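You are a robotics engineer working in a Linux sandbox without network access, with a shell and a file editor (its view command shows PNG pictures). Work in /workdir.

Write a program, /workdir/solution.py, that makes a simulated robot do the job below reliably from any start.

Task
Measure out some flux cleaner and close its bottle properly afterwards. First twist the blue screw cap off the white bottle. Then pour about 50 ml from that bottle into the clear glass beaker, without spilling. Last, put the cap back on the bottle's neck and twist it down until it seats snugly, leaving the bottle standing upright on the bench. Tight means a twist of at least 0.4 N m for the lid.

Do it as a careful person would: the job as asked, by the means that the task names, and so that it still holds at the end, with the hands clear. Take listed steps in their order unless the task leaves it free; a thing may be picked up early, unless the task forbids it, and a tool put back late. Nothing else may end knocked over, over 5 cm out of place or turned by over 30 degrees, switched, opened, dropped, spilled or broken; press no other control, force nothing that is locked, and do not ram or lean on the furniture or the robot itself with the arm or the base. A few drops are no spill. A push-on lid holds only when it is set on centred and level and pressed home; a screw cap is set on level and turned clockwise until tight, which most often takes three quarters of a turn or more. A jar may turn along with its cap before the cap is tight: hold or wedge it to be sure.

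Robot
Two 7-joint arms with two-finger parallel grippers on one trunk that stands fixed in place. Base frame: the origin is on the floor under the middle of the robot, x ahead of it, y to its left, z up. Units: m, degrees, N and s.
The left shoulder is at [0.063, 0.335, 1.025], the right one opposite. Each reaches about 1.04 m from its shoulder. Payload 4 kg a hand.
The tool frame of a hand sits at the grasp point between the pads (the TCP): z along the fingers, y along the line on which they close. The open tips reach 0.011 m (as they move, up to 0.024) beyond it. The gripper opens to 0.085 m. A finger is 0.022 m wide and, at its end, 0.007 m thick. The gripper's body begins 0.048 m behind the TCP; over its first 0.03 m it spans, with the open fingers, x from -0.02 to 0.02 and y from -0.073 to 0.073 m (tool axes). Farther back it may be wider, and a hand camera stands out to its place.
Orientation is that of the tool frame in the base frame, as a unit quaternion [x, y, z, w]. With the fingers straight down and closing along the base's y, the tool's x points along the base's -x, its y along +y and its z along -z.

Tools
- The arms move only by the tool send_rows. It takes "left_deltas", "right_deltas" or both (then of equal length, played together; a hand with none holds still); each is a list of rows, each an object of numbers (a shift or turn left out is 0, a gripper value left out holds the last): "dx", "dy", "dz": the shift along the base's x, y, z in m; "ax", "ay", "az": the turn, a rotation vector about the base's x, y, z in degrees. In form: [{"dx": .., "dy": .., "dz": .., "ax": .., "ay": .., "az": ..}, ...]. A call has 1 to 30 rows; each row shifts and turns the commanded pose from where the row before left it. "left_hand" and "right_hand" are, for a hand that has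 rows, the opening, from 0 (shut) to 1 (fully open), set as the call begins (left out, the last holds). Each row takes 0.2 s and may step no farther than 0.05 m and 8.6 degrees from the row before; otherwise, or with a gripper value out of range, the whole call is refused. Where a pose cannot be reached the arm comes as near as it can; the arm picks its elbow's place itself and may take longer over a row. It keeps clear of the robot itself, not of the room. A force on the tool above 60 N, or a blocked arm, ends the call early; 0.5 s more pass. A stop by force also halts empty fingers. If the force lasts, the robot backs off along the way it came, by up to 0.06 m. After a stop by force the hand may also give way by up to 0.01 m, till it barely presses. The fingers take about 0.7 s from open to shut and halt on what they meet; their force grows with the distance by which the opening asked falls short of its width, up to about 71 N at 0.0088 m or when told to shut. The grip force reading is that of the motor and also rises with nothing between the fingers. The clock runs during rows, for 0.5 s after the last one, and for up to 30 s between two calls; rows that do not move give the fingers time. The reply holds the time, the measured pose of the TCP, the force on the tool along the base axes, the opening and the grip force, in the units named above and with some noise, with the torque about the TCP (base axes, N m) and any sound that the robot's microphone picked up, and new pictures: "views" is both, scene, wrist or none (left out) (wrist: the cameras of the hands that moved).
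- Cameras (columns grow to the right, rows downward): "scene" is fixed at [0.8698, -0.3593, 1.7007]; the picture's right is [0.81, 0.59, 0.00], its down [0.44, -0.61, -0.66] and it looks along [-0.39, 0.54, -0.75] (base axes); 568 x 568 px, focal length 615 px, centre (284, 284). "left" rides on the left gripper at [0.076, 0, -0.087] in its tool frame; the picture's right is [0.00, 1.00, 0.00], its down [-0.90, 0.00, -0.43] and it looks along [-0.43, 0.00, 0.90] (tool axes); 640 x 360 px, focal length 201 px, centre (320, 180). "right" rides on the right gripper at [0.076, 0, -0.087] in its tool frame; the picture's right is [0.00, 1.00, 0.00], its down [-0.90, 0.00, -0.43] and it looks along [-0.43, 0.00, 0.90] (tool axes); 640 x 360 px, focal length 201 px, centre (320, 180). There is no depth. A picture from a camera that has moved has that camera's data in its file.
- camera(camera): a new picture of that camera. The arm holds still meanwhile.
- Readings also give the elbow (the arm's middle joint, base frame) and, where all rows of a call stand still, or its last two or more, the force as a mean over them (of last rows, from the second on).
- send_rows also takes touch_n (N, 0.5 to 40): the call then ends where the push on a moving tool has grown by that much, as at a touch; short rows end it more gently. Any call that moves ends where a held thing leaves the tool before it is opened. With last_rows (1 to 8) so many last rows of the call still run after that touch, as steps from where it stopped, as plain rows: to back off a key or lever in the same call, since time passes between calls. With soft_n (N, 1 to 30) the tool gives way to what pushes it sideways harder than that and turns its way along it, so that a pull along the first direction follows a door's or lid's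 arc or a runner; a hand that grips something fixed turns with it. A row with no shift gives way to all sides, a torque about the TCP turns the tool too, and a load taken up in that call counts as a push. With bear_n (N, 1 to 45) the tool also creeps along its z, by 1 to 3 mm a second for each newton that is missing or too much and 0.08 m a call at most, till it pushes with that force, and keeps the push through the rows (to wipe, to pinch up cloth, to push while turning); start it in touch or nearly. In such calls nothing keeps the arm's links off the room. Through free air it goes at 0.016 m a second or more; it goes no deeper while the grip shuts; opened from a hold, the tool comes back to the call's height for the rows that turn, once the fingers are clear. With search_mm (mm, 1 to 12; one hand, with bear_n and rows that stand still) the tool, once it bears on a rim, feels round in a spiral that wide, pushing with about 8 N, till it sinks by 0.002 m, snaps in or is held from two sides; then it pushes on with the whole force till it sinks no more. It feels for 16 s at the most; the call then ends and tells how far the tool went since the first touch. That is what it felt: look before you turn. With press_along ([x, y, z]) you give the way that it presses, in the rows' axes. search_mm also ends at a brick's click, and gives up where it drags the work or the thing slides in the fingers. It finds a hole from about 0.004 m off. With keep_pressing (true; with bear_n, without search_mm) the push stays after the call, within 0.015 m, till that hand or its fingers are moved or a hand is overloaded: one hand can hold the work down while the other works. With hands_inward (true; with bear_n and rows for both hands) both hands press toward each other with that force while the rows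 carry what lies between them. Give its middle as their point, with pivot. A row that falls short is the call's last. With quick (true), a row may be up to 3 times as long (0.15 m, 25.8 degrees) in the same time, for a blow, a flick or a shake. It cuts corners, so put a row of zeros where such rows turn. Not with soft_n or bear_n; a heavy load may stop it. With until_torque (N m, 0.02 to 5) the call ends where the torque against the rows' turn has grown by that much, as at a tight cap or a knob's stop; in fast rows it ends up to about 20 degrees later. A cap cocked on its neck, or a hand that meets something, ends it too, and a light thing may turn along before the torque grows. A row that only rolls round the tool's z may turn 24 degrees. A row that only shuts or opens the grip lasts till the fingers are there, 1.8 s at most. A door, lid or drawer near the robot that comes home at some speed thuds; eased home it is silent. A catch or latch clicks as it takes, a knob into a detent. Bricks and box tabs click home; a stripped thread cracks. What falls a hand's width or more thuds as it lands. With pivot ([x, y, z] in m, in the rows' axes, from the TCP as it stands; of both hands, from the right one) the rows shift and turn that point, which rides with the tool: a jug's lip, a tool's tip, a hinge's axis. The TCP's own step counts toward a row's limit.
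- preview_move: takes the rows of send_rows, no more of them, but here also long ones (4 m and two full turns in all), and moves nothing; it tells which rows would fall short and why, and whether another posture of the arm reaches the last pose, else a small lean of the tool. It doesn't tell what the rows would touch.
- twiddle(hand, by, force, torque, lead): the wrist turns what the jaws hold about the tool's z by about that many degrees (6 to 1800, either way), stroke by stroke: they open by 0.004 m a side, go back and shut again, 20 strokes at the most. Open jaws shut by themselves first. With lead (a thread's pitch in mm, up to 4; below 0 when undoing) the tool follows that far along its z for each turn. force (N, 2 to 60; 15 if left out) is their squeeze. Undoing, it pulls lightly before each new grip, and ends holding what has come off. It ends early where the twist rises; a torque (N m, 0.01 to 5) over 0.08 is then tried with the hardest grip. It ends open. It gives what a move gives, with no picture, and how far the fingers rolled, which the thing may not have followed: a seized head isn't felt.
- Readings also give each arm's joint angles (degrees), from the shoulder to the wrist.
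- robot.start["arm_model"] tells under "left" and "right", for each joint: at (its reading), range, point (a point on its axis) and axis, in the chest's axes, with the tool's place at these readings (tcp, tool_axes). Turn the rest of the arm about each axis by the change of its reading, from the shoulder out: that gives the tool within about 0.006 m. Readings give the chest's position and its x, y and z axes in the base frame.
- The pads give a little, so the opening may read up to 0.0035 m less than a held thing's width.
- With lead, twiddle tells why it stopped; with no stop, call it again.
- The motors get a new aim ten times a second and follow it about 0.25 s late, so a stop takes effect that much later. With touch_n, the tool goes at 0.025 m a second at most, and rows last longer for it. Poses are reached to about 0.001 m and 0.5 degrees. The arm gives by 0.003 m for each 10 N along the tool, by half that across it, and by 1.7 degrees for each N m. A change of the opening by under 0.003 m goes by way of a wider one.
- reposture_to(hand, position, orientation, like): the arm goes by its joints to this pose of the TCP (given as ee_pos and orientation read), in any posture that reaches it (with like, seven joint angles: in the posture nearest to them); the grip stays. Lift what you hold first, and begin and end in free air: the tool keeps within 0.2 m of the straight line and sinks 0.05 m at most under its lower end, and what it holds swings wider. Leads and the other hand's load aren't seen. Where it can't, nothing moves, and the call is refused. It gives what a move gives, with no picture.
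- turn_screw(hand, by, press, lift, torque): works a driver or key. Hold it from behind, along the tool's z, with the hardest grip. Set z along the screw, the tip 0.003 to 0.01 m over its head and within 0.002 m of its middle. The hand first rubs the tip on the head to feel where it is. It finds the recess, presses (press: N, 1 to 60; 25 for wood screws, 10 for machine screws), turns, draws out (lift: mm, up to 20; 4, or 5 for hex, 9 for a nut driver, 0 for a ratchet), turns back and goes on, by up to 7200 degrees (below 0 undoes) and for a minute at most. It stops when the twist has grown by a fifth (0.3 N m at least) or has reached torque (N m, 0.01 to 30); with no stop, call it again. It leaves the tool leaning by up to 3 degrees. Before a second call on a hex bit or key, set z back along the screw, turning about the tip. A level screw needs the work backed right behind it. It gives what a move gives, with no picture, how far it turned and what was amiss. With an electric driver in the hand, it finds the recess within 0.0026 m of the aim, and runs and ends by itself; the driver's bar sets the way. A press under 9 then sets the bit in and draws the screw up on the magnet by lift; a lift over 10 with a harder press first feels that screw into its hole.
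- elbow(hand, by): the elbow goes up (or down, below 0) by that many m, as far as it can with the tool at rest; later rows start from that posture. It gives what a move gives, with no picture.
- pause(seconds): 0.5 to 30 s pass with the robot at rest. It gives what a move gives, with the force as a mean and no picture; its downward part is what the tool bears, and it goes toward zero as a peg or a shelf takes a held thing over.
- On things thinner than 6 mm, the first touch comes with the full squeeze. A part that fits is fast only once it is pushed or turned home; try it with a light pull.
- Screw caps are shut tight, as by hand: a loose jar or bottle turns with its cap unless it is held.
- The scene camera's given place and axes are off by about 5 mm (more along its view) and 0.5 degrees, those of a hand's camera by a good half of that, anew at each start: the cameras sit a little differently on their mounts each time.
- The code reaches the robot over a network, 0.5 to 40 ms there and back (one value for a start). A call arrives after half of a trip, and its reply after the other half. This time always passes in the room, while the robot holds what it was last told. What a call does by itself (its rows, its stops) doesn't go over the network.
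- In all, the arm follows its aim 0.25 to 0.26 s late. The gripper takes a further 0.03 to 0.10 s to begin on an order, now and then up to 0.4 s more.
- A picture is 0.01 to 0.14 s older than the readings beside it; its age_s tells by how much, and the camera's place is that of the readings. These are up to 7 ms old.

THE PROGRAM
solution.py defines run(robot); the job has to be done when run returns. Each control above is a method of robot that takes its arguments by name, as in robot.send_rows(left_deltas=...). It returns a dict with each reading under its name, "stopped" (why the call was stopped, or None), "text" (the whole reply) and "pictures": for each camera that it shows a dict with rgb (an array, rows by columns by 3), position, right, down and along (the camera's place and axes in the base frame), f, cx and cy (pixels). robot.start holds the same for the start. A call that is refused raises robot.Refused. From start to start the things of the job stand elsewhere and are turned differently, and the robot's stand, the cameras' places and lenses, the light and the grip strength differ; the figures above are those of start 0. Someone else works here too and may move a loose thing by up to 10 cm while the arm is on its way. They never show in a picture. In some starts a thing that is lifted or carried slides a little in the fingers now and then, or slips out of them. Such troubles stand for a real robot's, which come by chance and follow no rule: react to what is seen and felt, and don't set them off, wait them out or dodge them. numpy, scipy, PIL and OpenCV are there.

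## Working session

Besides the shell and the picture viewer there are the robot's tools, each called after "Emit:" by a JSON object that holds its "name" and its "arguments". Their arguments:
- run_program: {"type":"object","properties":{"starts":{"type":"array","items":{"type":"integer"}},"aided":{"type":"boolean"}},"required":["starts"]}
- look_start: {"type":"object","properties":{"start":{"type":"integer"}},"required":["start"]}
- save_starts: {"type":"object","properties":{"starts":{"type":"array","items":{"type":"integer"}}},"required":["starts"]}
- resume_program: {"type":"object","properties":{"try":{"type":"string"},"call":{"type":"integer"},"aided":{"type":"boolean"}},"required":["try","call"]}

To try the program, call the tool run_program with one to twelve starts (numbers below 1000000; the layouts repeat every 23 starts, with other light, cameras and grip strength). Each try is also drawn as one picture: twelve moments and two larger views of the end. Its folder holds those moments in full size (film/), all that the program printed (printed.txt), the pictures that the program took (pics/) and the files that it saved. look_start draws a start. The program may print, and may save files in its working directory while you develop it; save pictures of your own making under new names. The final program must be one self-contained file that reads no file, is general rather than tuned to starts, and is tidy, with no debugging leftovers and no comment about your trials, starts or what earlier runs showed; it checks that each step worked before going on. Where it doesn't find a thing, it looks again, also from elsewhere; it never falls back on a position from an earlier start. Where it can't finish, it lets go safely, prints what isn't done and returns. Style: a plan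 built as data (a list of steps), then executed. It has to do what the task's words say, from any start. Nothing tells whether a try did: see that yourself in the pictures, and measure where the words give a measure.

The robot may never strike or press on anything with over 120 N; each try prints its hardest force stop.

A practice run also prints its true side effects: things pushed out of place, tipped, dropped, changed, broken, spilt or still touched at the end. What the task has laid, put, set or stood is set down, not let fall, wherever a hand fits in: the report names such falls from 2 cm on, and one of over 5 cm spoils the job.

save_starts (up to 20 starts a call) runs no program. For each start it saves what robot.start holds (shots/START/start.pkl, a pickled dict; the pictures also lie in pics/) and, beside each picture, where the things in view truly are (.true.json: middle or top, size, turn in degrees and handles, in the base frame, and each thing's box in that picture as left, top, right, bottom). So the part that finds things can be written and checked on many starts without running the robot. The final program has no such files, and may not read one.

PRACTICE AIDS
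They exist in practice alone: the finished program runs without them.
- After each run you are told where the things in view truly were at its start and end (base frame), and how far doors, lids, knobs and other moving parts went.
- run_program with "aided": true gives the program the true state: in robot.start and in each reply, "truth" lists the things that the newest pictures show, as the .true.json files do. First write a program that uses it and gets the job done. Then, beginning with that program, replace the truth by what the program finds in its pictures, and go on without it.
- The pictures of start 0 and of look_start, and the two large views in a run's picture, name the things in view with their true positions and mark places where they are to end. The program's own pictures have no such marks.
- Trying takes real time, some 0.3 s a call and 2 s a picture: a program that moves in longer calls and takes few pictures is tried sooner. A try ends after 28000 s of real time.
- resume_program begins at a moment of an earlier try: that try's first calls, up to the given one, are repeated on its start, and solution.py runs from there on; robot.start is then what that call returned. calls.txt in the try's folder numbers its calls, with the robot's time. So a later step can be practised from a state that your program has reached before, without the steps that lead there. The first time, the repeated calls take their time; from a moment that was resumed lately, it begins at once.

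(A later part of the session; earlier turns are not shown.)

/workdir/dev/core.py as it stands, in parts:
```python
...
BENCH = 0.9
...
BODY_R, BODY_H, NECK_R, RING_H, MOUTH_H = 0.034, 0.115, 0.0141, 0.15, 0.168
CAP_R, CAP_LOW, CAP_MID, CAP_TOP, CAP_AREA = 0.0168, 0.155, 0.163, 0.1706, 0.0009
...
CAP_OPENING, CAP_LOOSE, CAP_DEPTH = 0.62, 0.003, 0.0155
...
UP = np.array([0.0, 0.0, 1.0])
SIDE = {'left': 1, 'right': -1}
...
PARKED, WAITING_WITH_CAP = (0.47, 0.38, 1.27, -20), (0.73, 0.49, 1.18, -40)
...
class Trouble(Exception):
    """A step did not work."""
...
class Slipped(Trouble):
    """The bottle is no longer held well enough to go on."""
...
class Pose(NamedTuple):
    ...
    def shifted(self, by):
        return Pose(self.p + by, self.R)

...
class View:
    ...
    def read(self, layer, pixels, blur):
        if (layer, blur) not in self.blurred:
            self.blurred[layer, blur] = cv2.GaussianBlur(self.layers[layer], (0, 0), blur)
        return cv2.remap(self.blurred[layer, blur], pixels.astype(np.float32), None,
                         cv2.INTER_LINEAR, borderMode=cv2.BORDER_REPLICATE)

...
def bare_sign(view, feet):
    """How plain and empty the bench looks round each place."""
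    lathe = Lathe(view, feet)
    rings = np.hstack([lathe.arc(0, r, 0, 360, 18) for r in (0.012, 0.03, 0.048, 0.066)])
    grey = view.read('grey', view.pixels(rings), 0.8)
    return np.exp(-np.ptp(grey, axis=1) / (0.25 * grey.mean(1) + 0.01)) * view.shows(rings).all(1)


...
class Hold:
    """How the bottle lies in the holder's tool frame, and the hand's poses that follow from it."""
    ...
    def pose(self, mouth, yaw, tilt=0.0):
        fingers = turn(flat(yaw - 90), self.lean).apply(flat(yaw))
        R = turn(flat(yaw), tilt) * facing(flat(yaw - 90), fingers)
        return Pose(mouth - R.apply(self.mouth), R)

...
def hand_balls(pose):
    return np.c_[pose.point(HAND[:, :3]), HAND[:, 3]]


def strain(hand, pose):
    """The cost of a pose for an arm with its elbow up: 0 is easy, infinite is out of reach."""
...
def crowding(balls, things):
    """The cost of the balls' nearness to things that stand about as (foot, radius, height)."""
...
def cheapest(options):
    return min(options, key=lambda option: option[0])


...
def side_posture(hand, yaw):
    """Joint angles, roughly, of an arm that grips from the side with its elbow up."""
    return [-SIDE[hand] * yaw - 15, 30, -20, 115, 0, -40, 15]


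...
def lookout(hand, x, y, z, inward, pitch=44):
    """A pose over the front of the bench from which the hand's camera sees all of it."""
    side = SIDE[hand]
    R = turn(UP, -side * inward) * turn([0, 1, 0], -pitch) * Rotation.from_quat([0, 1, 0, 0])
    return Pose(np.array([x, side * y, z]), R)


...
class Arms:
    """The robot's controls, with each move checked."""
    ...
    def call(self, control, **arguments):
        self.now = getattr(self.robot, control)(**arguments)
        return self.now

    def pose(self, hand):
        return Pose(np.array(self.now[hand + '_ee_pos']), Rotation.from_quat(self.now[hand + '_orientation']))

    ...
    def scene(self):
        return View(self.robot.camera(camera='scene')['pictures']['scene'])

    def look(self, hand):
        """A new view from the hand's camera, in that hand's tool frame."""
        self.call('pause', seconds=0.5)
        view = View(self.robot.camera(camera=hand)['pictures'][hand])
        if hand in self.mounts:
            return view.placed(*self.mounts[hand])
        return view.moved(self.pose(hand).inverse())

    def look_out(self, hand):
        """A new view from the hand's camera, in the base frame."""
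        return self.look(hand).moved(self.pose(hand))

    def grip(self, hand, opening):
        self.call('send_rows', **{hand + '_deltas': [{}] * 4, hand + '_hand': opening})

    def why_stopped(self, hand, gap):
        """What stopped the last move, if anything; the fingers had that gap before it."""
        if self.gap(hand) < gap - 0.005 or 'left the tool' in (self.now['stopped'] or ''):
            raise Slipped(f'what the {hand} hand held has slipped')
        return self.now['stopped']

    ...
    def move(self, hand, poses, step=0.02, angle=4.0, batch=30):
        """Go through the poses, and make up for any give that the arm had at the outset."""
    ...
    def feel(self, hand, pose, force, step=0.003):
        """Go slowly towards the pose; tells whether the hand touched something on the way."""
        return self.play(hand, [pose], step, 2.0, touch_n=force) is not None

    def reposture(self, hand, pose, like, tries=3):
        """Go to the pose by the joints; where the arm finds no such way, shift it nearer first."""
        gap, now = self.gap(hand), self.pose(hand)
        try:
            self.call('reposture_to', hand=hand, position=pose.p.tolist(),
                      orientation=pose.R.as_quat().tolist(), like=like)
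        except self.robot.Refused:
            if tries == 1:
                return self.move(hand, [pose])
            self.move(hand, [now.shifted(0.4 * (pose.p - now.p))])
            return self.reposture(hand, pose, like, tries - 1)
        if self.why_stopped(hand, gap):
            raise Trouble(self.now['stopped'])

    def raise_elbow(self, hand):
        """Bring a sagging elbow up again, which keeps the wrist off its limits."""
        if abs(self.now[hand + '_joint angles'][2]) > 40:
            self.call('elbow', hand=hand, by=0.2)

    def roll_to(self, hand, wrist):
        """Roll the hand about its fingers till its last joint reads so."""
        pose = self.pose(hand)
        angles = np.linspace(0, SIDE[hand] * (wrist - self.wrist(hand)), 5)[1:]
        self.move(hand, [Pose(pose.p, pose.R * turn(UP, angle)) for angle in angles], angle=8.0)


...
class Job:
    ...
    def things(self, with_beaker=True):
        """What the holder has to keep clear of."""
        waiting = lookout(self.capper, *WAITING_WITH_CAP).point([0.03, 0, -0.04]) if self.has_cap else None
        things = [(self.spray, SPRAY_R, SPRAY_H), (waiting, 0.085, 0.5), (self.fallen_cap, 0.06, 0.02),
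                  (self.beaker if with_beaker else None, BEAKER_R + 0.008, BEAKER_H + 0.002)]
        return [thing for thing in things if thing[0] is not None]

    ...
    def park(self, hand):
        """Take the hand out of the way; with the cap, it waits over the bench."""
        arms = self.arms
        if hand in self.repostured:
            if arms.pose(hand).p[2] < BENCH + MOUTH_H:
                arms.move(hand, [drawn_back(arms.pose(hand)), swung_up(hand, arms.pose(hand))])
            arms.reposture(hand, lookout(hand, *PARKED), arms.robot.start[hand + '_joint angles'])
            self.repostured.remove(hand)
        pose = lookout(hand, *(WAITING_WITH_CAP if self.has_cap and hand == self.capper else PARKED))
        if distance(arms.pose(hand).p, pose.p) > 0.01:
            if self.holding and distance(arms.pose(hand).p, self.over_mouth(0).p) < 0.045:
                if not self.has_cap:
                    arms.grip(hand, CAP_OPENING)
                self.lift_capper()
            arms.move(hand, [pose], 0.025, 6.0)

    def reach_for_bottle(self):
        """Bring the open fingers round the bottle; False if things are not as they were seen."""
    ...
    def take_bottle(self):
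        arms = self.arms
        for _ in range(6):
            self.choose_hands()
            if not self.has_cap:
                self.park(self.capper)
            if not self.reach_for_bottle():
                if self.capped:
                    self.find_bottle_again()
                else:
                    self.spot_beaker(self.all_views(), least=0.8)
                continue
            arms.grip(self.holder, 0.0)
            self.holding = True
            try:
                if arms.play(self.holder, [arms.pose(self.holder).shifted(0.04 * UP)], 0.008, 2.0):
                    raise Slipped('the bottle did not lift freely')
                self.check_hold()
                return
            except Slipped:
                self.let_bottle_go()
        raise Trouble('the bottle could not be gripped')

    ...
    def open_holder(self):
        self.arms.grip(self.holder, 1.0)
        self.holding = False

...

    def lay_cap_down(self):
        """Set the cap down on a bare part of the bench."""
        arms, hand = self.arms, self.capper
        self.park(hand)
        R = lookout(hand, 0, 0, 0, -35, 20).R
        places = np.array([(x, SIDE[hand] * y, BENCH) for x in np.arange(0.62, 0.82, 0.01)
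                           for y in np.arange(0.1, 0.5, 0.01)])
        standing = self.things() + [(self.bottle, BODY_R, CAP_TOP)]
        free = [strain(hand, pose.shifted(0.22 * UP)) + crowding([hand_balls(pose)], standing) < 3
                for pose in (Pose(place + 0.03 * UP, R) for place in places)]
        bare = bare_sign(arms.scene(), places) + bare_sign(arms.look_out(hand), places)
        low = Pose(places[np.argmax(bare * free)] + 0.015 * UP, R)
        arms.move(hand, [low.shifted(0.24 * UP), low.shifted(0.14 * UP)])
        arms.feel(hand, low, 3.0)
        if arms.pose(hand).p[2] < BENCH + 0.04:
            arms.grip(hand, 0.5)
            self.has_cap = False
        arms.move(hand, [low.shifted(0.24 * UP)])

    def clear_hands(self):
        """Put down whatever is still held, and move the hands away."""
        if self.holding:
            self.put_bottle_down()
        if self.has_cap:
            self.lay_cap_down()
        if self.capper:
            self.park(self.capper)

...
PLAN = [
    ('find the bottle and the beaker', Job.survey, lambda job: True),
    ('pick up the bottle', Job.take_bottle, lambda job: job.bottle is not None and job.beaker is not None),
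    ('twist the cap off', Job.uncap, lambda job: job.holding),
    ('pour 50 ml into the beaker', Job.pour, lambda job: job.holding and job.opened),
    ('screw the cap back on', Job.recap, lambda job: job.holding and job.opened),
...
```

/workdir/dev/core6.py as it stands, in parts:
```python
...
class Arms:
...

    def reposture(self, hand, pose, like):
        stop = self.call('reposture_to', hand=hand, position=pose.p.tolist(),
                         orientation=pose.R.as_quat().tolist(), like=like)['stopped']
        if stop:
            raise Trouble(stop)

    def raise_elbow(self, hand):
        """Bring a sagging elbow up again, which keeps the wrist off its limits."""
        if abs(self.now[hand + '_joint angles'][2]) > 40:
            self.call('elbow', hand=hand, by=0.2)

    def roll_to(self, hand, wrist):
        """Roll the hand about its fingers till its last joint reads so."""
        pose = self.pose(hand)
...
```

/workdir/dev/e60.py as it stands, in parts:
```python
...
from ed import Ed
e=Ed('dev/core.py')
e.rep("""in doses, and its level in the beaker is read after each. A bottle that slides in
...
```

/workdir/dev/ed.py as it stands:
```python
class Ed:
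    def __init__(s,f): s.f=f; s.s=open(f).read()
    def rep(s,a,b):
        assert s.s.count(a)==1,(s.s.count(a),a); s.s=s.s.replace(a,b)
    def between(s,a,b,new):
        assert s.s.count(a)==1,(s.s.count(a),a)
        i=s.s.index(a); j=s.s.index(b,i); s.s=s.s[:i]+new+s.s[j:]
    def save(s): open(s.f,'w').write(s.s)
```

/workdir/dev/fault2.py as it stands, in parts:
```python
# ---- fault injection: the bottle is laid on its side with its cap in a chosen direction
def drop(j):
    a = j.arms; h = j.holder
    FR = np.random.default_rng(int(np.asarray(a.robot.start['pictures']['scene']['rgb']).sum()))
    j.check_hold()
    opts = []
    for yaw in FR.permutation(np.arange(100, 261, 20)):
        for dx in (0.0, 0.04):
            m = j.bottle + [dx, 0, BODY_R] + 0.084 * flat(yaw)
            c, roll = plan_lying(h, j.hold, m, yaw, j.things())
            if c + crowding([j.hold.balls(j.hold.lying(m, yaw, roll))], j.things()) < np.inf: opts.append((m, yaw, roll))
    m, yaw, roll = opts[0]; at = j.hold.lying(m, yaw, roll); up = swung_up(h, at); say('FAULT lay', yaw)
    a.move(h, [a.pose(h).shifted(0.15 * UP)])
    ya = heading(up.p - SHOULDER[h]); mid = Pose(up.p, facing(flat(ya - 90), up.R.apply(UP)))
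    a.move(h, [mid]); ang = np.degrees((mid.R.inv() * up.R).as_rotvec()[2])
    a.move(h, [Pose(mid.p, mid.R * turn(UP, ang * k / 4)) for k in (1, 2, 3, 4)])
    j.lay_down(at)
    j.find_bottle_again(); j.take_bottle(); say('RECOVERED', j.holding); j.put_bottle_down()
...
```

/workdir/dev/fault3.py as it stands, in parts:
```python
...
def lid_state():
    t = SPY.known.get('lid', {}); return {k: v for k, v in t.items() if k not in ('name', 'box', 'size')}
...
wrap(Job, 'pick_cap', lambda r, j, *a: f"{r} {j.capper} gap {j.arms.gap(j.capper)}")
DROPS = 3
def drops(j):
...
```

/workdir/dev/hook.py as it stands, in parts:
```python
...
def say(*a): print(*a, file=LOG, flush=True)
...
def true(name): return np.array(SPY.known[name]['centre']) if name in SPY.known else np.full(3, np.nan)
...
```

Emit:
{"name": "resume_program", "arguments": {"try": "033_start13", "call": 187}}

```text
start 13: the program crashed; ended at 400 s after 10 calls; force stops 0; side effects: wash/cap is still touched; wash/cap was dropped, not set down; picture: runs/035_start13/film.png
truly, at the start (base frame, m): flux cleaner bottle middle [0.781, 0.057, 0.984], turned -114.0 degrees; lab beaker middle [0.951, -0.126, 0.947], turned 151.0 degrees
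truly, at the end (base frame, m): flux cleaner bottle middle [0.782, 0.057, 0.984], turned -107.0 degrees; lab beaker middle [0.951, -0.126, 0.947], turned 151.0 degrees; lid middle [0.522, 0.257, 1.245], turned 179.0 degrees; lot card middle [0.76, 0.37, 0.9], turned -93.0 degrees
^^^^^^^^^^^^^^^^^^^^^^^^^^^^^^^^^^^^^^^^^^^^^^
              orientation=pose.R.as_quat().tolist(), like=like)
              ^^^^^^^^^^^^^^^^^^^^^^^^^^^^^^^^^^^^^^^^^^^^^^^^^
  File "solution.py", line 690, in call
    self.now = getattr(self.robot, control)(**arguments)
               ~~~~~~~~~~~~~~~~~~~~~~~~~~~~^^^^^^^^^^^^^
           ~~~~~~~~~~~~^^
Refused: it found no way there; nothing moved

During handling of the above exception, another exception occurred:

Traceback (most recent call last):
  File "solution.py", line 763, in reposture
    self.call('reposture_to', hand=hand, position=pose.p.tolist(),
    ~~~~~~~~~^^^^^^^^^^^^^^^^^^^^^^^^^^^^^^^^^^^^^^^^^^^^^^^^^^^^^
  File "solution.py", line 690, in call
    self.now = getattr(self.robot, control)(**arguments)
               ~~~~~~~~~~~~~~~~~~~~~~~~~~~~^^^^^^^^^^^^^
Refused: it found no way there; nothing moved

During handling of the above exception, another exception occurred:

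Traceback (most recent call last):
  File "solution.py", line 1519, in run
    a.reposture(h, lookout(h, *PARKED), [29,0,0,77,0,103,151]); print(a.now['left_joint angles'], a.now['time_s'])
    ~~~~~~~~~~~^^^^^^^^^^^^^^^^^^^^^^^^^^^^^^^^^^^^^^^^^^^^^^^
  File "solution.py", line 769, in reposture
    return self.reposture(hand, pose, like, tries - 1)
           ~~~~~~~~~~~~~~^^^^^^^^^^^^^^^^^^^^^^^^^^^^^
  File "solution.py", line 769, in reposture
    return self.reposture(hand, pose, like, tries - 1)
           ~~~~~~~~~~~~~~^^^^^^^^^^^^^^^^^^^^^^^^^^^^^
  File "solution.py", line 767, in reposture
    return self.move(hand, [pose])
           ~~~~~~~~~^^^^^^^^^^^^^^
  File "solution.py", line 753, in move
    raise FellShort(f'the {hand} hand fell short of its pose')
<run_path>.FellShort: the left hand fell short of its pose
```

```bash
cd /workdir && python - <<'E'
import sys; sys.path.insert(0,'dev')
from ed import Ed
e=Ed('dev/core.py')
e.between("    def reposture(self, hand, pose, like, tries=3):","    def raise_elbow",'''    def reposture(self, hand, pose, like):
        """Go to the pose by the joints or, where the arm finds no such way, by a roll and a line."""
        gap = self.gap(hand)
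        try:
            self.call('reposture_to', hand=hand, position=pose.p.tolist(),
                      orientation=pose.R.as_quat().tolist(), like=like)
        except self.robot.Refused:
            self.roll_to(hand, like[6])
            return self.move(hand, [pose])
        if self.why_stopped(hand, gap):
            raise Trouble(self.now['stopped'])

''')
e.save()
E
cat dev/core.py > solution.py && cat >> solution.py <<'E'

def run(robot):
    a = Arms(robot); h='left'
    a.reposture(h, lookout(h, *PARKED), [29,0,0,77,0,103,151]); print(a.now['left_joint angles'], a.now['time_s'])
    a.move(h, [lookout(h, *WAITING_WITH_CAP)], 0.025, 6.0); print(a.now['left_joint angles'], a.now['time_s'])
E
```

```text
(no output)
```

Emit:
{"name": "resume_program", "arguments": {"try": "033_start13", "call": 187}}

```text
start 13: the program ran to its end; ended at 403 s after 6 calls; force stops 0; side effects: wash/cap is still touched; wash/cap was dropped, not set down; picture: runs/036_start13/film.png
truly, at the start (base frame, m): flux cleaner bottle middle [0.781, 0.057, 0.984], turned -114.0 degrees; lab beaker middle [0.951, -0.126, 0.947], turned 151.0 degrees
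truly, at the end (base frame, m): flux cleaner bottle middle [0.782, 0.057, 0.984], turned -107.0 degrees; lab beaker middle [0.951, -0.126, 0.947], turned 151.0 degrees; lid middle [0.738, 0.498, 1.169], turned 137.0 degrees; lot card middle [0.76, 0.531, 0.9], turned -88.0 degrees; lot card middle [0.76, 0.37, 0.9], turned -93.0 degrees; rubber stamp middle [0.96, 0.53, 0.939], turned -90.0 degrees; ink pad middle [0.99, 0.4, 0.908], turned -90.0 degrees; parts scale middle [0.81, 0.77, 0.909], turned -90.0 degrees; flux cleaner spray bottle trigger middle [1.11, 0.33, 1.08], turned to -0.0 degrees (shut 0.0, open 20.0)
truly, parts that move: flux cleaner spray bottle trigger turns from 0 (shut) to 20 (open) degrees: -0 at the start, -0 to -0 on the way, -0 at the end
[-5.9, -13.8, -7.8, 92.9, 15.4, 59.9, 154.8] 398.8
[-5.1, 27.4, -4.4, 62.0, 32.9, 58.0, 132.2] 402.5
```

```bash
cd /workdir && python - <<'E'
s=open('dev/fault3.py').read()
head=s[:s.index("DROPS = 3")]
open('dev/fault4.py','w').write(head+'''
def drop(j):
    a = j.arms; h = j.capper
    FR = np.random.default_rng(int(np.asarray(a.robot.start['pictures']['scene']['rgb']).sum()))
    P = lookout(h, FR.uniform(0.74, 0.76), FR.uniform(0.3, 0.5), 0.955, FR.uniform(-30, -10), 72)
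    a.move(h, [P.shifted(0.2 * UP), P], 0.02, 5.0); a.grip(h, CAP_OPENING); a.call('pause', seconds=1.5); j.has_cap = False
    a.move(h, [P.shifted(0.2 * UP)]); a.scene(); a.look(h)
    say('FAULT drop from', P.p, 'to', true('lid'), lid_state())
PLAN[3] = ('drop', drop, lambda j: j.has_cap)
''')
open('dev/fault5.py','w').write(head+'''
_park = Job.park
def park(j, h):
    a = j.arms
    if j.has_cap and not hasattr(j, 'dropped') and h == j.capper:
        j.dropped = True
        FR = np.random.default_rng(int(np.asarray(a.robot.start['pictures']['scene']['rgb']).sum()))
        A, B = a.pose(h), lookout(h, *WAITING_WITH_CAP); t = FR.uniform(0.15, 1)
        a.move(h, [Pose(A.p + t * (B.p - A.p), Rotation.from_rotvec(t * (B.R * A.R.inv()).as_rotvec()) * A.R)], 0.025, 6.0)
        a.grip(h, CAP_OPENING); a.grip(h, 0.0); a.scene(); a.look(h)
        say('FAULT drop from', a.pose(h).p, 'to', true('lid'), lid_state())
        raise Slipped('staged')
    return _park(j, h)
Job.park = park
''')
E
cat dev/core.py dev/hook.py dev/fault4.py > solution.py && python -c "import solution" && rm -f log.txt
```

```text
(no output)
```

Emit:
{"name": "run_program", "arguments": {"starts": [0,5,11,20], "aided": true}}

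```text
start 0: the program ran to its end; ended at 391 s after 224 calls; force stops 0; side effects: marker was pushed out of place; wash/cap is still touched; picture: runs/037_start0/film.png
truly, at the start (base frame, m): flux cleaner bottle middle [0.782, 0.13, 0.984], turned 20.0 degrees; lab beaker middle [0.729, -0.005, 0.947], turned -136.0 degrees
truly, at the end (base frame, m): flux cleaner bottle middle [0.912, 0.11, 0.984], turned 15.0 degrees; lab beaker middle [0.729, -0.005, 0.947], turned -136.0 degrees; lid middle [0.693, 0.239, 1.149], turned -32.0 degrees; lot card middle [0.71, 0.32, 0.9], turned -93.0 degrees; flux cleaner spray bottle trigger middle [1.06, 0.259, 1.08], turned to -0.0 degrees (shut 0.0, open 20.0); flux cleaner spray bottle middle [1.06, 0.228, 1.012], turned -90.0 degrees; steel parts dish middle [0.76, -0.152, 0.921], turned -90.0 degrees; ink pad middle [0.94, 0.35, 0.908], turned -90.0 degrees; lot card middle [0.71, 0.48, 0.9], turned -88.0 degrees; rubber stamp middle [0.91, 0.48, 0.939], turned -90.0 degrees
truly, parts that move: flux cleaner spray bottle trigger turns from 0 (shut) to 20 (open) degrees: -0 at the start, -0 to -0 on the way, -0 at the end; left side bench drawer slides from 0 (shut) to 415 (open) mm: 0 at the start, 0 to 0 on the way, 0 at the end; right side bench drawer slides from 0 (shut) to 415 (open) mm: 0 at the start, 0 to 0 on the way, 0 at the end; desk fan vanes turns from 0 (shut) to 180 (open) degrees: 0 at the start, 0 to 0 on the way, 0 at the end; desk fan speed dial turns from 0 (shut) to 120 (open) degrees: 0 at the start, 0 to 0 on the way, 0 at the end; parts scale tare button slides from 0 (shut) to 2 (open) mm: -0 at the start, -0 to -0 on the way, -0 at the end
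Not done: screw the cap back on (the bottle could not be gripped).
Not done: stand the bottle on the bench (an earlier step failed).
Not done: clear the hands (the left hand fell short of its pose).

start 5: the program ran to its end; ended at 170 s after 86 calls; force stops 1, the hardest at 81 N; side effects: none; picture: runs/037_start5/film.png
truly, at the start (base frame, m): flux cleaner bottle middle [0.651, 0.014, 0.984], turned 74.0 degrees; lab beaker middle [0.837, -0.073, 0.947], turned -96.0 degrees; lid middle [0.651, 0.014, 1.063], turned 74.0 degrees; marker pen middle [0.57, -0.3, 0.909], turned -70.0 degrees; steel parts dish middle [0.61, -0.118, 0.921], turned -90.0 degrees
truly, at the end (base frame, m): flux cleaner bottle middle [0.652, 0.014, 0.984], turned 73.0 degrees; lab beaker middle [0.837, -0.073, 0.947], turned -96.0 degrees; steel parts dish middle [0.61, -0.118, 0.921], turned -90.0 degrees; lid middle [0.669, 0.171, 0.908], turned 64.0 degrees; marker pen middle [0.57, -0.3, 0.909], turned -70.0 degrees; lot card middle [0.56, 0.47, 0.9], turned -93.0 degrees
truly, parts that move: flux cleaner spray bottle trigger turns from 0 (shut) to 20 (open) degrees: -0 at the start, -0 to -0 on the way, -0 at the end
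Not done: drop (stopped in row 16 (left hand): the force on the tool passed its limit at 81 N (the readings are from after the stop); the commanded pose is now the measured one).
Not done: screw the cap back on (stopped in row 10 (right hand): the arm was blocked; the commanded pose is now the measured one).

start 11: the program ran to its end; ended at 379 s after 226 calls; force stops 0; side effects: none; picture: runs/037_start11/film.png
truly, at the start (base frame, m): flux cleaner bottle middle [0.852, -0.071, 0.984], turned -42.0 degrees; lab beaker middle [0.804, -0.281, 0.947], turned 106.0 degrees
truly, at the end (base frame, m): flux cleaner bottle middle [0.964, -0.13, 0.984], turned -29.0 degrees; lab beaker middle [0.804, -0.281, 0.947], turned 106.0 degrees; flux cleaner spray bottle trigger middle [0.974, 0.191, 1.08], turned to -0.0 degrees (shut 0.0, open 20.0); flux cleaner spray bottle middle [0.974, 0.16, 1.012], turned -90.0 degrees; steel parts dish middle [0.674, -0.22, 0.921], turned -90.0 degrees; lid middle [0.626, -0.342, 0.908], turned 160.0 degrees; marker pen middle [0.72, -0.45, 0.909], turned -70.0 degrees
truly, parts that move: flux cleaner spray bottle trigger turns from 0 (shut) to 20 (open) degrees: -0 at the start, -0 to -0 on the way, -0 at the end; left side bench drawer slides from 0 (shut) to 415 (open) mm: 0 at the start, 0 to 0 on the way, 0 at the end; parts scale tare button slides from 0 (shut) to 2 (open) mm: -0 at the start, -0 to -0 on the way, -0 at the end; desk fan vanes turns from 0 (shut) to 180 (open) degrees: 0 at the start, 0 to 0 on the way, 0 at the end; desk fan speed dial turns from 0 (shut) to 120 (open) degrees: 0 at the start, 0 to 0 on the way, 0 at the end
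Not done: screw the cap back on (the bottle could not be gripped).
Not done: stand the bottle on the bench (an earlier step failed).

start 20: the program ran to its end; ended at 211 s after 107 calls; force stops 1, the hardest at 79 N; side effects: wash/cap on the floor; picture: runs/037_start20/film.png
truly, at the start (base frame, m): flux cleaner bottle middle [0.853, 0.337, 0.984], turned -118.0 degrees; lab beaker middle [0.7, -0.028, 0.947], turned -15.0 degrees
truly, at the end (base frame, m): flux cleaner bottle middle [0.852, 0.336, 0.984], turned -105.0 degrees; lab beaker middle [0.7, -0.028, 0.947], turned -15.0 degrees; lot card middle [0.76, 0.37, 0.9], turned -93.0 degrees; lot card middle [0.76, 0.53, 0.9], turned -88.0 degrees; ink pad middle [0.99, 0.4, 0.908], turned -90.0 degrees; rubber stamp middle [0.96, 0.53, 0.939], turned -90.0 degrees; flux cleaner spray bottle trigger middle [1.157, 0.241, 1.08], turned to -0.0 degrees (shut 0.0, open 20.0); flux cleaner spray bottle middle [1.157, 0.21, 1.012], turned -90.0 degrees
truly, parts that move: left side bench drawer slides from 0 (shut) to 415 (open) mm: 0 at the start, 0 to 0 on the way, 0 at the end; flux cleaner spray bottle trigger turns from 0 (shut) to 20 (open) degrees: -0 at the start, -0 to -0 on the way, -0 at the end; parts scale tare button slides from 0 (shut) to 2 (open) mm: -0 at the start, -0 to -0 on the way, -0 at the end; right side bench drawer slides from 0 (shut) to 415 (open) mm: 0 at the start, 0 to 0 on the way, 0 at the end; desk fan vanes turns from 0 (shut) to 180 (open) degrees: 0 at the start, 0 to 0 on the way, 0 at the end; desk fan speed dial turns from 0 (shut) to 120 (open) degrees: 0 at the start, 0 to 0 on the way, 0 at the end
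Not done: drop (stopped in row 18 (right hand): the force on the tool passed its limit at 79 N (the readings are from after the stop); the commanded pose is now the measured one).
Not done: screw the cap back on (stopped in row 12 (left hand): the arm was blocked; the commanded pose is now the measured one).
```

```bash
cd /workdir && for k in 0 11 5 20; do echo == $k; awk '/take_cap_off\/twist/{f=1} f' runs/037_start$k/log.txt | grep -v "fit_held\|carry\|raise_elbow\|let_bottle_go" | cut -c1-230 | sed "s/{'centre.*//" ; done
```

```text
== 0
51 120.1 take_cap_off/twist twiddle  lid IN HAND [ 0.4  0.3 16.7] tilt 22; it has come off its thread and is still held ['fingers rolled: -391.0', 'strokes: 4']
FAULT drop from [ 0.75 -0.42  0.95] to [ 0.74 -0.38  0.91] 
    83 scan cap_sign [ 744. -385.] err [ 8. -4.] strength 1.00
    99 fit_standing err [0.77 0.2 ] q 0.48
    100 reposture left like [ 28.   2.  -2.  75.   0. 103. 150.] got [36.7, -15.6, 19.5, 93.7, 32.6, 65.8, 139.7]
    102 reposture right like [-4. 30.  0. 70.  0. 30.  4.] got [-8.3, 10.2, -2.9, 72.9, -1.4, 62.1, 6.1]
    106 fit_fallen_cap [ 736.93 -382.4   908.06] axis [0. 0. 1.] q 0.47 err [ 0.93 -1.4   0.06] 
    108 reposture right like [-4. 30.  0. 70.  0. 30.  4.] got [-7.7, 9.1, -2.7, 75.0, -1.1, 60.8, 5.4]
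    112 fit_fallen_cap [ 737.17 -381.69  907.  ] axis [0. 0. 1.] q 0.47 err [ 1.17 -0.69 -1.  ] 
114 231.5 fetch_cap/pick_cap send_rows  lid IN HAND [-2.7  0.3 16.9] tilt 179;  
    116 pick_cap [-0.17 -0.    0.98] right gap 0.0332
    116 plan_pass right middle [-1.77  0.   18.08] true [-1.75  0.25 18.65] face [-0.17 -0.    0.98]
    120 reposture right like [-25  55 -50  65 -45  60  95] got [-24.8, 55.5, -36.5, 63.9, -71.2, 76.5, 67.0]
    121 reposture left like [-25  55 -50  65 -45  60  95] got [-14.5, 65.2, -62.9, 48.9, -37.0, 62.7, 137.4]
125 262.0 fetch_cap/turn_cap send_rows  flux IN HAND [-210.1   93.8 -215. ] tilt 0;  
    128 reposture right like [ 32.  10.  -6.  66.   1. 104. 142.] got [51.1, -17.6, 27.9, 93.5, 38.5, 69.5, 134.9]
    128 hollowness 0.013 seen [-0.18  0.05 76.43] true in capper [-1.06  0.54 16.4 ] cap [-0.97  0.   15.5 ]
    129 reposture left like [ 28.   2.  -2.  75.   0. 103. 150.] got [36.5, -15.6, 19.8, 93.3, 31.9, 66.0, 140.7]
    131 choose_hands right
    132 reposture right like [-22.  30. -20. 115.   0. -40.  15.] got [37.0, 56.8, -52.3, 63.6, -59.2, -88.2, 77.4]
    134 fit_standing err [ 0.41 -0.61] q 0.37
    139 scan beaker_sign [732.  -8.] err [ 3. -3.] strength 0.52
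    142 fit_standing err [ 1.02 -0.28] q 0.44
143 302.0 take_bottle/reach_for_bottle send_rows  flux MOVED [44. -6.  0.];  
    145 fit_standing err [-31.12   5.36] q 0.06
    152 scan beaker_sign [732.  -8.] err [ 3. -3.] strength 0.46
    152 choose_hands right
    155 fit_standing err [-2.98 -0.61] q 0.32
    160 scan beaker_sign [732.  -8.] err [ 3. -3.] strength 0.49
    160 choose_hands right
    163 fit_standing err [ 0.73 -1.09] q 0.38
    168 scan beaker_sign [732.  -8.] err [ 3. -3.] strength 0.55
    171 fit_standing err [ 1.57 -0.67] q 0.45
172 334.0 take_bottle/reach_for_bottle send_rows  flux MOVED [45. -8.  0.];  
    174 fit_standing err [-31.43   6.24] q 0.07
    180 scan beaker_sign [732.  -8.] err [ 3. -3.] strength 0.53
    180 choose_hands right
    183 fit_standing err [-3.43 -0.87] q 0.34
    188 scan beaker_sign [732.  -8.] err [ 3. -3.] strength 0.55
    188 choose_hands right
    191 fit_standing err [-0.14 -0.79] q 0.38
    196 scan beaker_sign [732.  -8.] err [ 3. -3.] strength 0.54
    200 fit_standing err [ 0.08 -0.54] q 0.46
201 366.1 take_bottle/reach_for_bottle send_rows  flux MOVED [43. -6.  0.];  
    203 fit_standing err [-54.34   9.3 ] q 0.05
    210 scan beaker_sign [732.  -8.] err [ 3. -3.] strength 0.60
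    210 choose_hands right
    213 fit_standing err [-2.92 -0.33] q 0.33
    218 scan beaker_sign [732.  -8.] err [ 3. -3.] strength 0.56
!!! TROUBLE 218 Trouble ('the bottle could not be gripped',) ['recap', 'fetch_cap', 'take_bottle'] [15.7, 28.9, 34.1, 63.0, 6.4, 53.4, 147.1] [32.5, 60.1, -51.3, 54.4, -57.2, -76.5, 83.9]
!!! TROUBLE 218 Trouble ('an earlier step failed',) [] [15.7, 28.9, 34.1, 63.0, 6.4, 53.4, 147.1] [32.5, 60.1, -51.3, 54.4, -57.2, -76.5, 83.9]
!!! TROUBLE 223 FellShort ('the left hand fell short of its pose',) ['clear_hands', 'lay_cap_down'] [30.4, 35.3, 29.6, 43.9, 1.7, 85.1, 135.9] [32.3, 60.1, -51.1, 54.9, -56.8, -76.3, 83.3]
END 390.7
== 11
54 94.1 take_cap_off/twist twiddle  lid IN HAND [-1.4 -0.4 17.1] tilt 21; it has come off its thread and is still held ['fingers rolled: -301.0', 'strokes: 3']
FAULT drop from [0.74 0.42 0.95] to [0.71 0.38 0.91] 
    84 scan cap_sign [717. 386.] err [8. 2.] strength 1.00
    101 fit_standing err [1.17 0.4 ] q 0.33
    102 reposture right like [ 35.  -1.   6.  78.   0. 103. 152.] got [38.2, -15.8, 20.6, 93.4, 32.9, 66.2, 139.7]
    104 reposture left like [-4. 30.  0. 70.  0. 30.  4.] got [-8.2, 6.5, -2.3, 79.5, -1.7, 58.9, 6.6]
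    107 fit_fallen_cap [708.86 384.15 907.01] axis [0. 0. 1.] q 0.58 err [-0.14  0.15 -0.99] 
    109 reposture left like [-4. 30.  0. 70.  0. 30.  4.] got [-8.1, 5.6, -2.1, 81.1, -1.9, 58.4, 6.5]
    112 fit_fallen_cap [708.57 383.98 907.03] axis [0. 0. 1.] q 0.59 err [-0.43 -0.02 -0.97] 
    115 pick_cap [-0.17 -0.    0.98] left gap 0.0328
    115 plan_pass left middle [-2.12  0.   18.18] true [-1.86 -0.4  16.65] face [-0.17 -0.    0.98]
    119 reposture left like [-25  55 -50  65 -45  60  95] got [-22.4, 54.1, -30.8, 63.9, -75.5, 79.5, 68.6]
    120 reposture right like [-25  55 -50  65 -45  60  95] got [-14.7, 65.0, -62.9, 49.5, -37.1, 62.3, 137.5]
124 237.1 fetch_cap/turn_cap send_rows  flux IN HAND [-259.4  -44.  -157.2] tilt 0;  
126 240.5 fetch_cap/turn_cap send_rows  lid IN HAND [ 1.2  0.4 16.9] tilt 88;  
    127 reposture left like [ 34.   8.  -1.  69.   0. 104. 145.] got [36.1, -15.6, 19.4, 93.4, 32.1, 65.9, 140.5]
    127 hollowness 0.018 seen [ 0.48 -1.46 75.53] true in capper [ 1.1   0.36 16.9 ] cap [ 0.88  0.   15.5 ]
    128 reposture right like [ 35.  -1.   6.  78.   0. 103. 152.] got [35.5, -15.5, 19.1, 93.3, 31.6, 65.8, 141.0]
    129 choose_hands left
    130 reposture left like [ 12.  30. -20. 115.   0. -40.  15.] got [19.4, 32.9, -10.7, 93.6, -5.6, -24.3, 10.4]
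    132 fit_standing err [ 0.7  -0.52] q 0.48
    137 scan beaker_sign [ 804. -281.] err [0. 0.] strength 0.73
    140 fit_standing err [ 0.35 -0.05] q 0.55
141 274.1 take_bottle/reach_for_bottle send_rows  flux MOVED [ 37. -19.   0.];  
    143 fit_standing err [-24.68  10.12] q 0.06
    149 scan beaker_sign [ 804. -281.] err [0. 0.] strength 0.71
    149 choose_hands left
    152 fit_standing err [ 0.84 -1.29] q 0.48
    157 scan beaker_sign [ 804. -281.] err [0. 0.] strength 0.74
    157 choose_hands left
    160 fit_standing err [ 0.73 -1.33] q 0.49
    165 scan beaker_sign [ 804. -281.] err [0. 0.] strength 0.64
    168 fit_standing err [-0.4  -0.13] q 0.55
169 305.4 take_bottle/reach_for_bottle send_rows  flux MOVED [ 37. -19.   0.];  
    171 fit_standing err [-35.3   17.98] q 0.04
    177 scan beaker_sign [ 804. -281.] err [0. 0.] strength 0.38
    177 choose_hands left
    180 fit_standing err [ 0.29 -1.06] q 0.48
    185 scan beaker_sign [ 804. -278.] err [0. 3.] strength 0.72
    185 choose_hands left
    188 fit_standing err [ 0.27 -0.88] q 0.49
    193 scan beaker_sign [ 804. -281.] err [0. 0.] strength 0.35
    196 fit_standing err [-0.56 -0.16] q 0.55
197 336.8 take_bottle/reach_for_bottle send_rows  flux MOVED [ 38. -20.   0.];  
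    200 fit_standing err [-35.2   17.35] q 0.04
    207 scan beaker_sign [ 804. -281.] err [0. 0.] strength 0.32
    207 choose_hands left
    210 fit_standing err [ 1.1  -0.18] q 0.47
    215 scan beaker_sign [ 804. -278.] err [0. 3.] strength 0.35
!!! TROUBLE 215 Trouble ('the bottle could not be gripped',) ['recap', 'fetch_cap', 'take_bottle'] [23.1, 42.0, -6.3, 74.6, -5.3, -14.4, 9.2] [16.0, 28.7, 34.3, 63.4, 6.4, 53.2, 147.2]
!!! TROUBLE 215 Trouble ('an earlier step failed',) [] [23.1, 42.0, -6.3, 74.6, -5.3, -14.4, 9.2] [16.0, 28.7, 34.3, 63.4, 6.4, 53.2, 147.2]
221 371.8 clear_hands/lay_cap_down send_rows  stopped in row 14 (right hand): the force on the tool changed by as much as was asked; the commanded pose now lies on the row's line, as far along as the tool got 
END 379.4
== 5
46 87.6 take_cap_off/twist twiddle  lid IN HAND [ 0.7  0.2 15.5] tilt 22; it has come off its thread and is still held ['fingers rolled: -301.0', 'strokes: 3']
54 107.4  send_rows  stopped in row 16 (left hand): the force on the tool passed its limit at 81 N (the readings are from after the stop); the commanded pose is now the measured one ['stops so far: 1, the hardest at 81 N']
!!! TROUBLE 54 Trouble ('stopped in row 16 (left hand): the force on the tool passed its limit at 81 N (the readings are from after the stop); the commanded pose is now the measured one',) [] [52.8, 50.1, 72.4, 103.5, 46.9, -8.3, 
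56 112.5 put_bottle_down/park send_rows   ['stops so far: 2, the hardest at 81 N']
57 113.2 put_bottle_down/park send_rows   ['stops so far: 2, the hardest at 81 N']
65 127.4 lower_bottle/see_held pause   ['stops so far: 2, the hardest at 81 N']
67 130.1 put_bottle_down/lower_bottle send_rows   ['stops so far: 2, the hardest at 81 N']
68 131.1 lower_bottle/see_held pause   ['stops so far: 2, the hardest at 81 N']
70 132.8 put_bottle_down/lower_bottle send_rows   ['stops so far: 2, the hardest at 81 N']
76 146.0 put_bottle_down/see_standing pause   ['stops so far: 2, the hardest at 81 N']
    77 fit_standing err [0.06 0.75] q 0.37
79 147.4 clear_hands/lay_cap_down pause   ['stops so far: 2, the hardest at 81 N']
81 152.4 clear_hands/lay_cap_down send_rows   ['stops so far: 2, the hardest at 81 N']
82 159.0 clear_hands/lay_cap_down send_rows   ['stops so far: 2, the hardest at 81 N']
83 162.3 clear_hands/lay_cap_down send_rows  stopped in row 14 (left hand): the force on the tool changed by as much as was asked; the commanded pose now lies on the row's line, as far along as the tool got ['stops so far: 2, the 
84 163.8 clear_hands/lay_cap_down send_rows   ['stops so far: 2, the hardest at 81 N']
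85 166.9 clear_hands/lay_cap_down send_rows   ['stops so far: 2, the hardest at 81 N']
86 170.1 clear_hands/park send_rows   ['stops so far: 2, the hardest at 81 N']
END 170.1
== 20
58 124.1 take_cap_off/twist twiddle  lid IN HAND [-0.8  0.2 14.6] tilt 22; it has come off its thread and is still held ['fingers rolled: -391.0', 'strokes: 4']
66 137.0  send_rows  lid IN HAND [-0.2  0.4  9.6] tilt 71; stopped in row 18 (right hand): the force on the tool passed its limit at 79 N (the readings are from after the stop); the commanded pose is now the measured one ['stops s
!!! TROUBLE 66 Trouble ('stopped in row 18 (right hand): the force on the tool passed its limit at 79 N (the readings are from after the stop); the commanded pose is now the measured one',) [] [23.3, 61.0, -32.2, 66.2, 24.9, -11.4
68 142.6 put_bottle_down/park send_rows  lid IN HAND [ 0.2 -0.1  4.4] tilt 43;  ['stops so far: 2, the hardest at 79 N']
69 143.3 put_bottle_down/park send_rows   ['stops so far: 2, the hardest at 79 N']
84 166.1 lower_bottle/see_held pause   ['stops so far: 2, the hardest at 79 N']
86 168.0 put_bottle_down/lower_bottle send_rows   ['stops so far: 2, the hardest at 79 N']
87 169.0 lower_bottle/see_held pause   ['stops so far: 2, the hardest at 79 N']
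89 170.9 put_bottle_down/lower_bottle send_rows   ['stops so far: 2, the hardest at 79 N']
95 183.8 put_bottle_down/see_standing pause   ['stops so far: 2, the hardest at 79 N']
    96 fit_standing err [0.12 0.2 ] q 0.47
98 185.2 clear_hands/lay_cap_down pause   ['stops so far: 2, the hardest at 79 N']
100 191.0 clear_hands/lay_cap_down send_rows   ['stops so far: 2, the hardest at 79 N']
101 197.5 clear_hands/lay_cap_down send_rows   ['stops so far: 2, the hardest at 79 N']
102 201.3 clear_hands/lay_cap_down send_rows  stopped in row 17 (right hand): the force on the tool changed by as much as was asked; the commanded pose now lies on the row's line, as far along as the tool got ['stops so far: 2, th
103 202.8 clear_hands/lay_cap_down send_rows   ['heard: thud', 'stops so far: 2, the hardest at 79 N']
104 205.8 clear_hands/lay_cap_down send_rows   ['stops so far: 2, the hardest at 79 N']
105 206.5 clear_hands/lay_cap_down send_rows   ['stops so far: 2, the hardest at 79 N']
106 209.8 clear_hands/park send_rows   ['stops so far: 2, the hardest at 79 N']
107 210.5 clear_hands/park send_rows   ['stops so far: 2, the hardest at 79 N']
END 210.5
```

View /workdir/runs/037_start20/film.png

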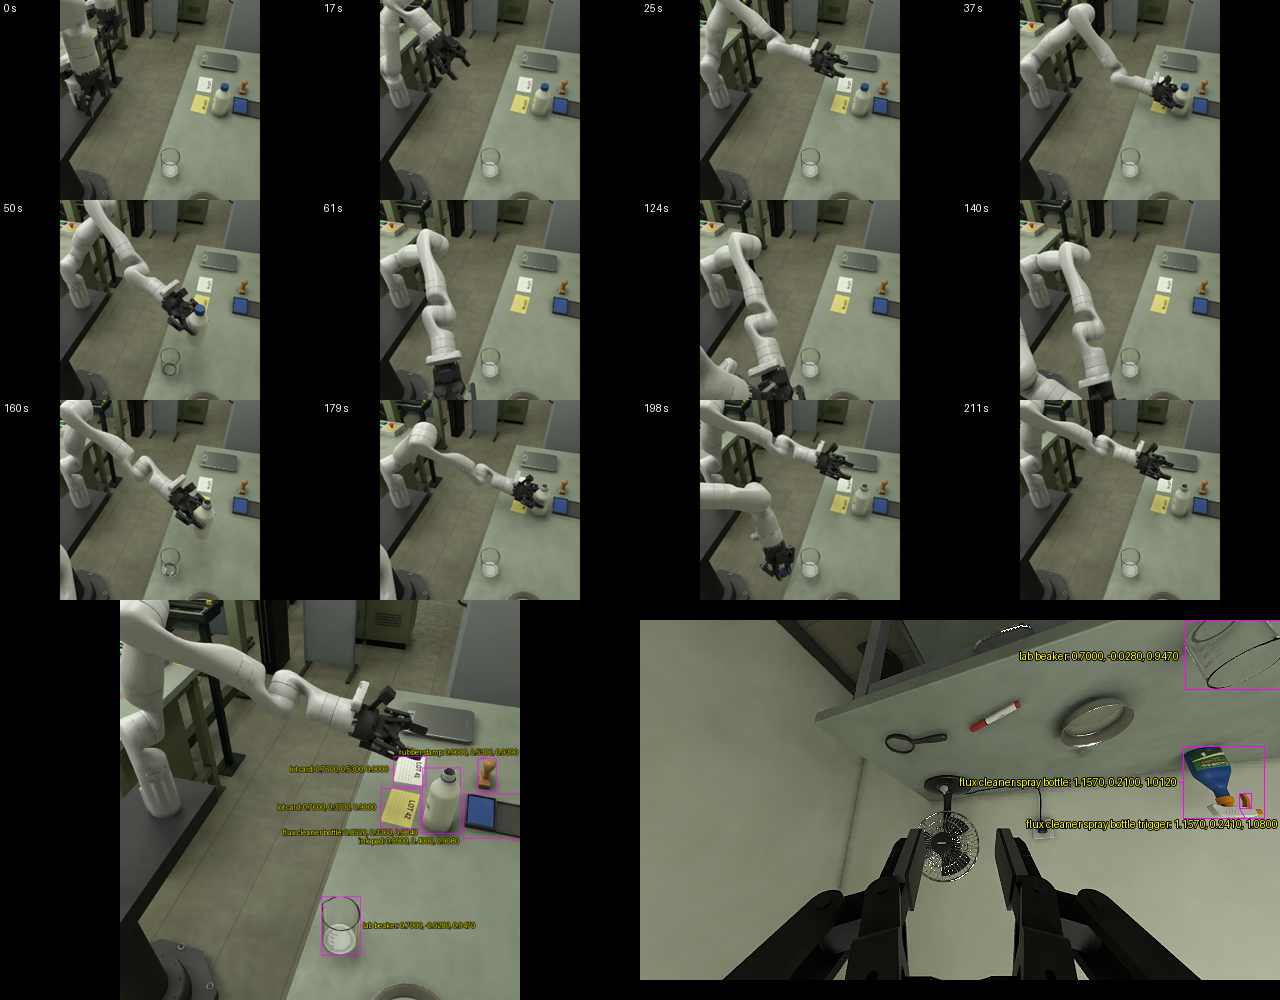

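View /workdir/runs/037_start0/film.png

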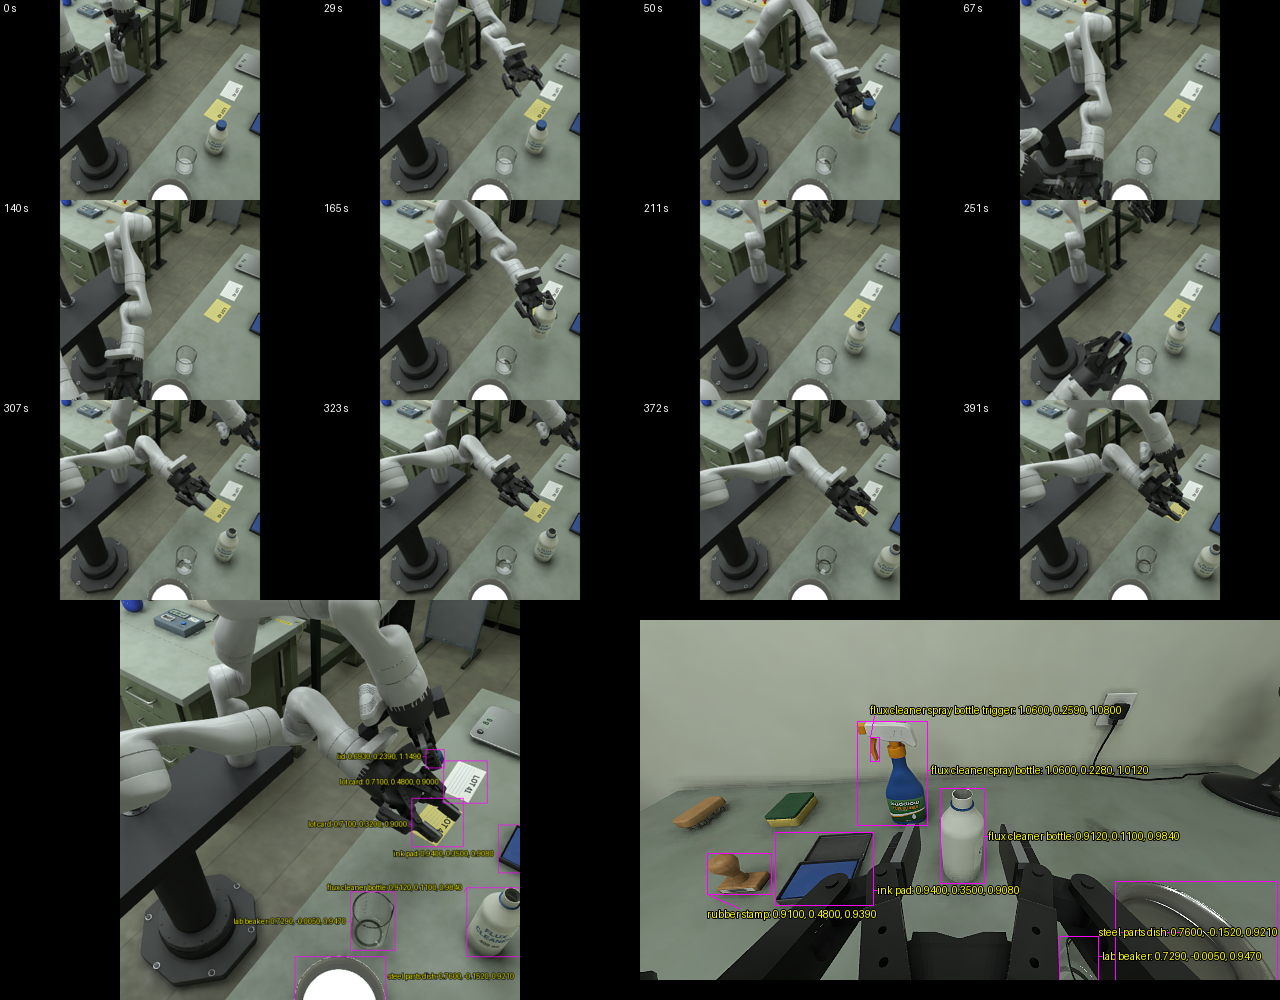

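```bash
cd /workdir && python - <<'E'
import sys; sys.path.insert(0,'dev')
from ed import Ed
e=Ed('dev/core.py')
e.rep('''            if not self.has_cap:
                self.park(self.capper)
            if not self.reach_for_bottle():
''','''            self.park(self.capper)
            self.open_holder()
            if not self.reach_for_bottle():
''')
e.rep('''        self.park(self.capper)
        new_place = None''','''        self.park(self.capper)
        self.open_holder()
        new_place = None''')
e.between("    def lay_cap_down(self):","    def clear_hands",'''    def lay_cap_down(self):
        """Set the cap down on a bare part of the bench."""
        arms, hand = self.arms, self.capper
        for either in SIDE:
            self.park(either)
        R, view = lookout(hand, 0, 0, 0, -25, 25).R, arms.look_out(hand)
        places = np.array([(x, SIDE[hand] * y, BENCH) for x in np.arange(0.67, 0.82, 0.01)
                           for y in np.arange(0.1, 0.55, 0.01)])
        standing = self.things() + [(self.bottle, BODY_R, CAP_TOP)]

        def option(place, bare):
            low = Pose(place + 0.015 * UP, R)
            return strain(hand, low.shifted(0.2 * UP)) + crowding([hand_balls(low)], standing) - 9 * bare, low
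        low = cheapest(map(option, places, bare_sign(arms.scene(), places) + bare_sign(view, places)))[1]
        arms.move(hand, [low.shifted(0.2 * UP), low.shifted(0.14 * UP)])
        arms.feel(hand, low, 3.0)
        if arms.pose(hand).p[2] < BENCH + 0.04:
            arms.grip(hand, 0.5)
            self.has_cap = False
        arms.move(hand, [low.shifted(0.2 * UP)])

''')
e.save()
E
grep -n "def things" -A8 dev/core.py; grep -n "self.park(self.capper)" dev/core.py
```

```text
805:    def things(self, with_beaker=True):
806-        """What the holder has to keep clear of."""
807-        waiting = lookout(self.capper, *WAITING_WITH_CAP).point([0.03, 0, -0.04]) if self.has_cap else None
808-        things = [(self.spray, SPRAY_R, SPRAY_H), (waiting, 0.085, 0.5), (self.fallen_cap, 0.06, 0.02),
809-                  (self.beaker if with_beaker else None, BEAKER_R + 0.008, BEAKER_H + 0.002)]
810-        return [thing for thing in things if thing[0] is not None]
811-
812-    def all_views(self):
813-        return [self.arms.scene()] + [self.arms.look_out(hand) for hand in SIDE]
983:            self.park(self.capper)
1056:        self.park(self.capper)
1078:        self.park(self.capper)
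1206:        self.park(self.capper)
1251:                return self.park(self.capper)
1262:            self.park(self.capper)
1415:        self.park(self.capper)
1468:            self.park(self.capper)
```

```bash
cd /workdir && python - <<'E'
s=open('dev/fault3.py').read()
head=s[:s.index("DROPS = 3")]
open('dev/fault4.py','w').write(head+'''
def drop(j):
    a = j.arms; h = j.capper
    FR = np.random.default_rng(int(np.asarray(a.robot.start['pictures']['scene']['rgb']).sum()))
    yaw = SIDE[h] * FR.uniform(0, 25); p = np.array([0.8, SIDE[h] * (0.45 if h == 'left' else 0.5), 0.94]); R = Hold().pose(p, yaw).R; P = Pose(p, R)
    a.reposture(h, P.shifted(0.2 * UP), side_posture(h, yaw)); j.repostured.add(h)
    a.move(h, [P.shifted(0.04 * UP)], 0.02, 5.0); a.feel(h, P.shifted(-0.01 * UP), 3.0); a.grip(h, CAP_OPENING); a.call('pause', seconds=1.5); j.has_cap = False
    a.move(h, [P.shifted(0.2 * UP)]); a.scene(); a.look(h)
    say('FAULT drop from', P.p, 'to', true('lid'), lid_state())
PLAN[3] = ('drop', drop, lambda j: j.has_cap)
''')
E
cat dev/core.py dev/hook.py dev/fault4.py > solution.py && python -c "import solution" && rm -f log.txt
```

```text
(no output)
```

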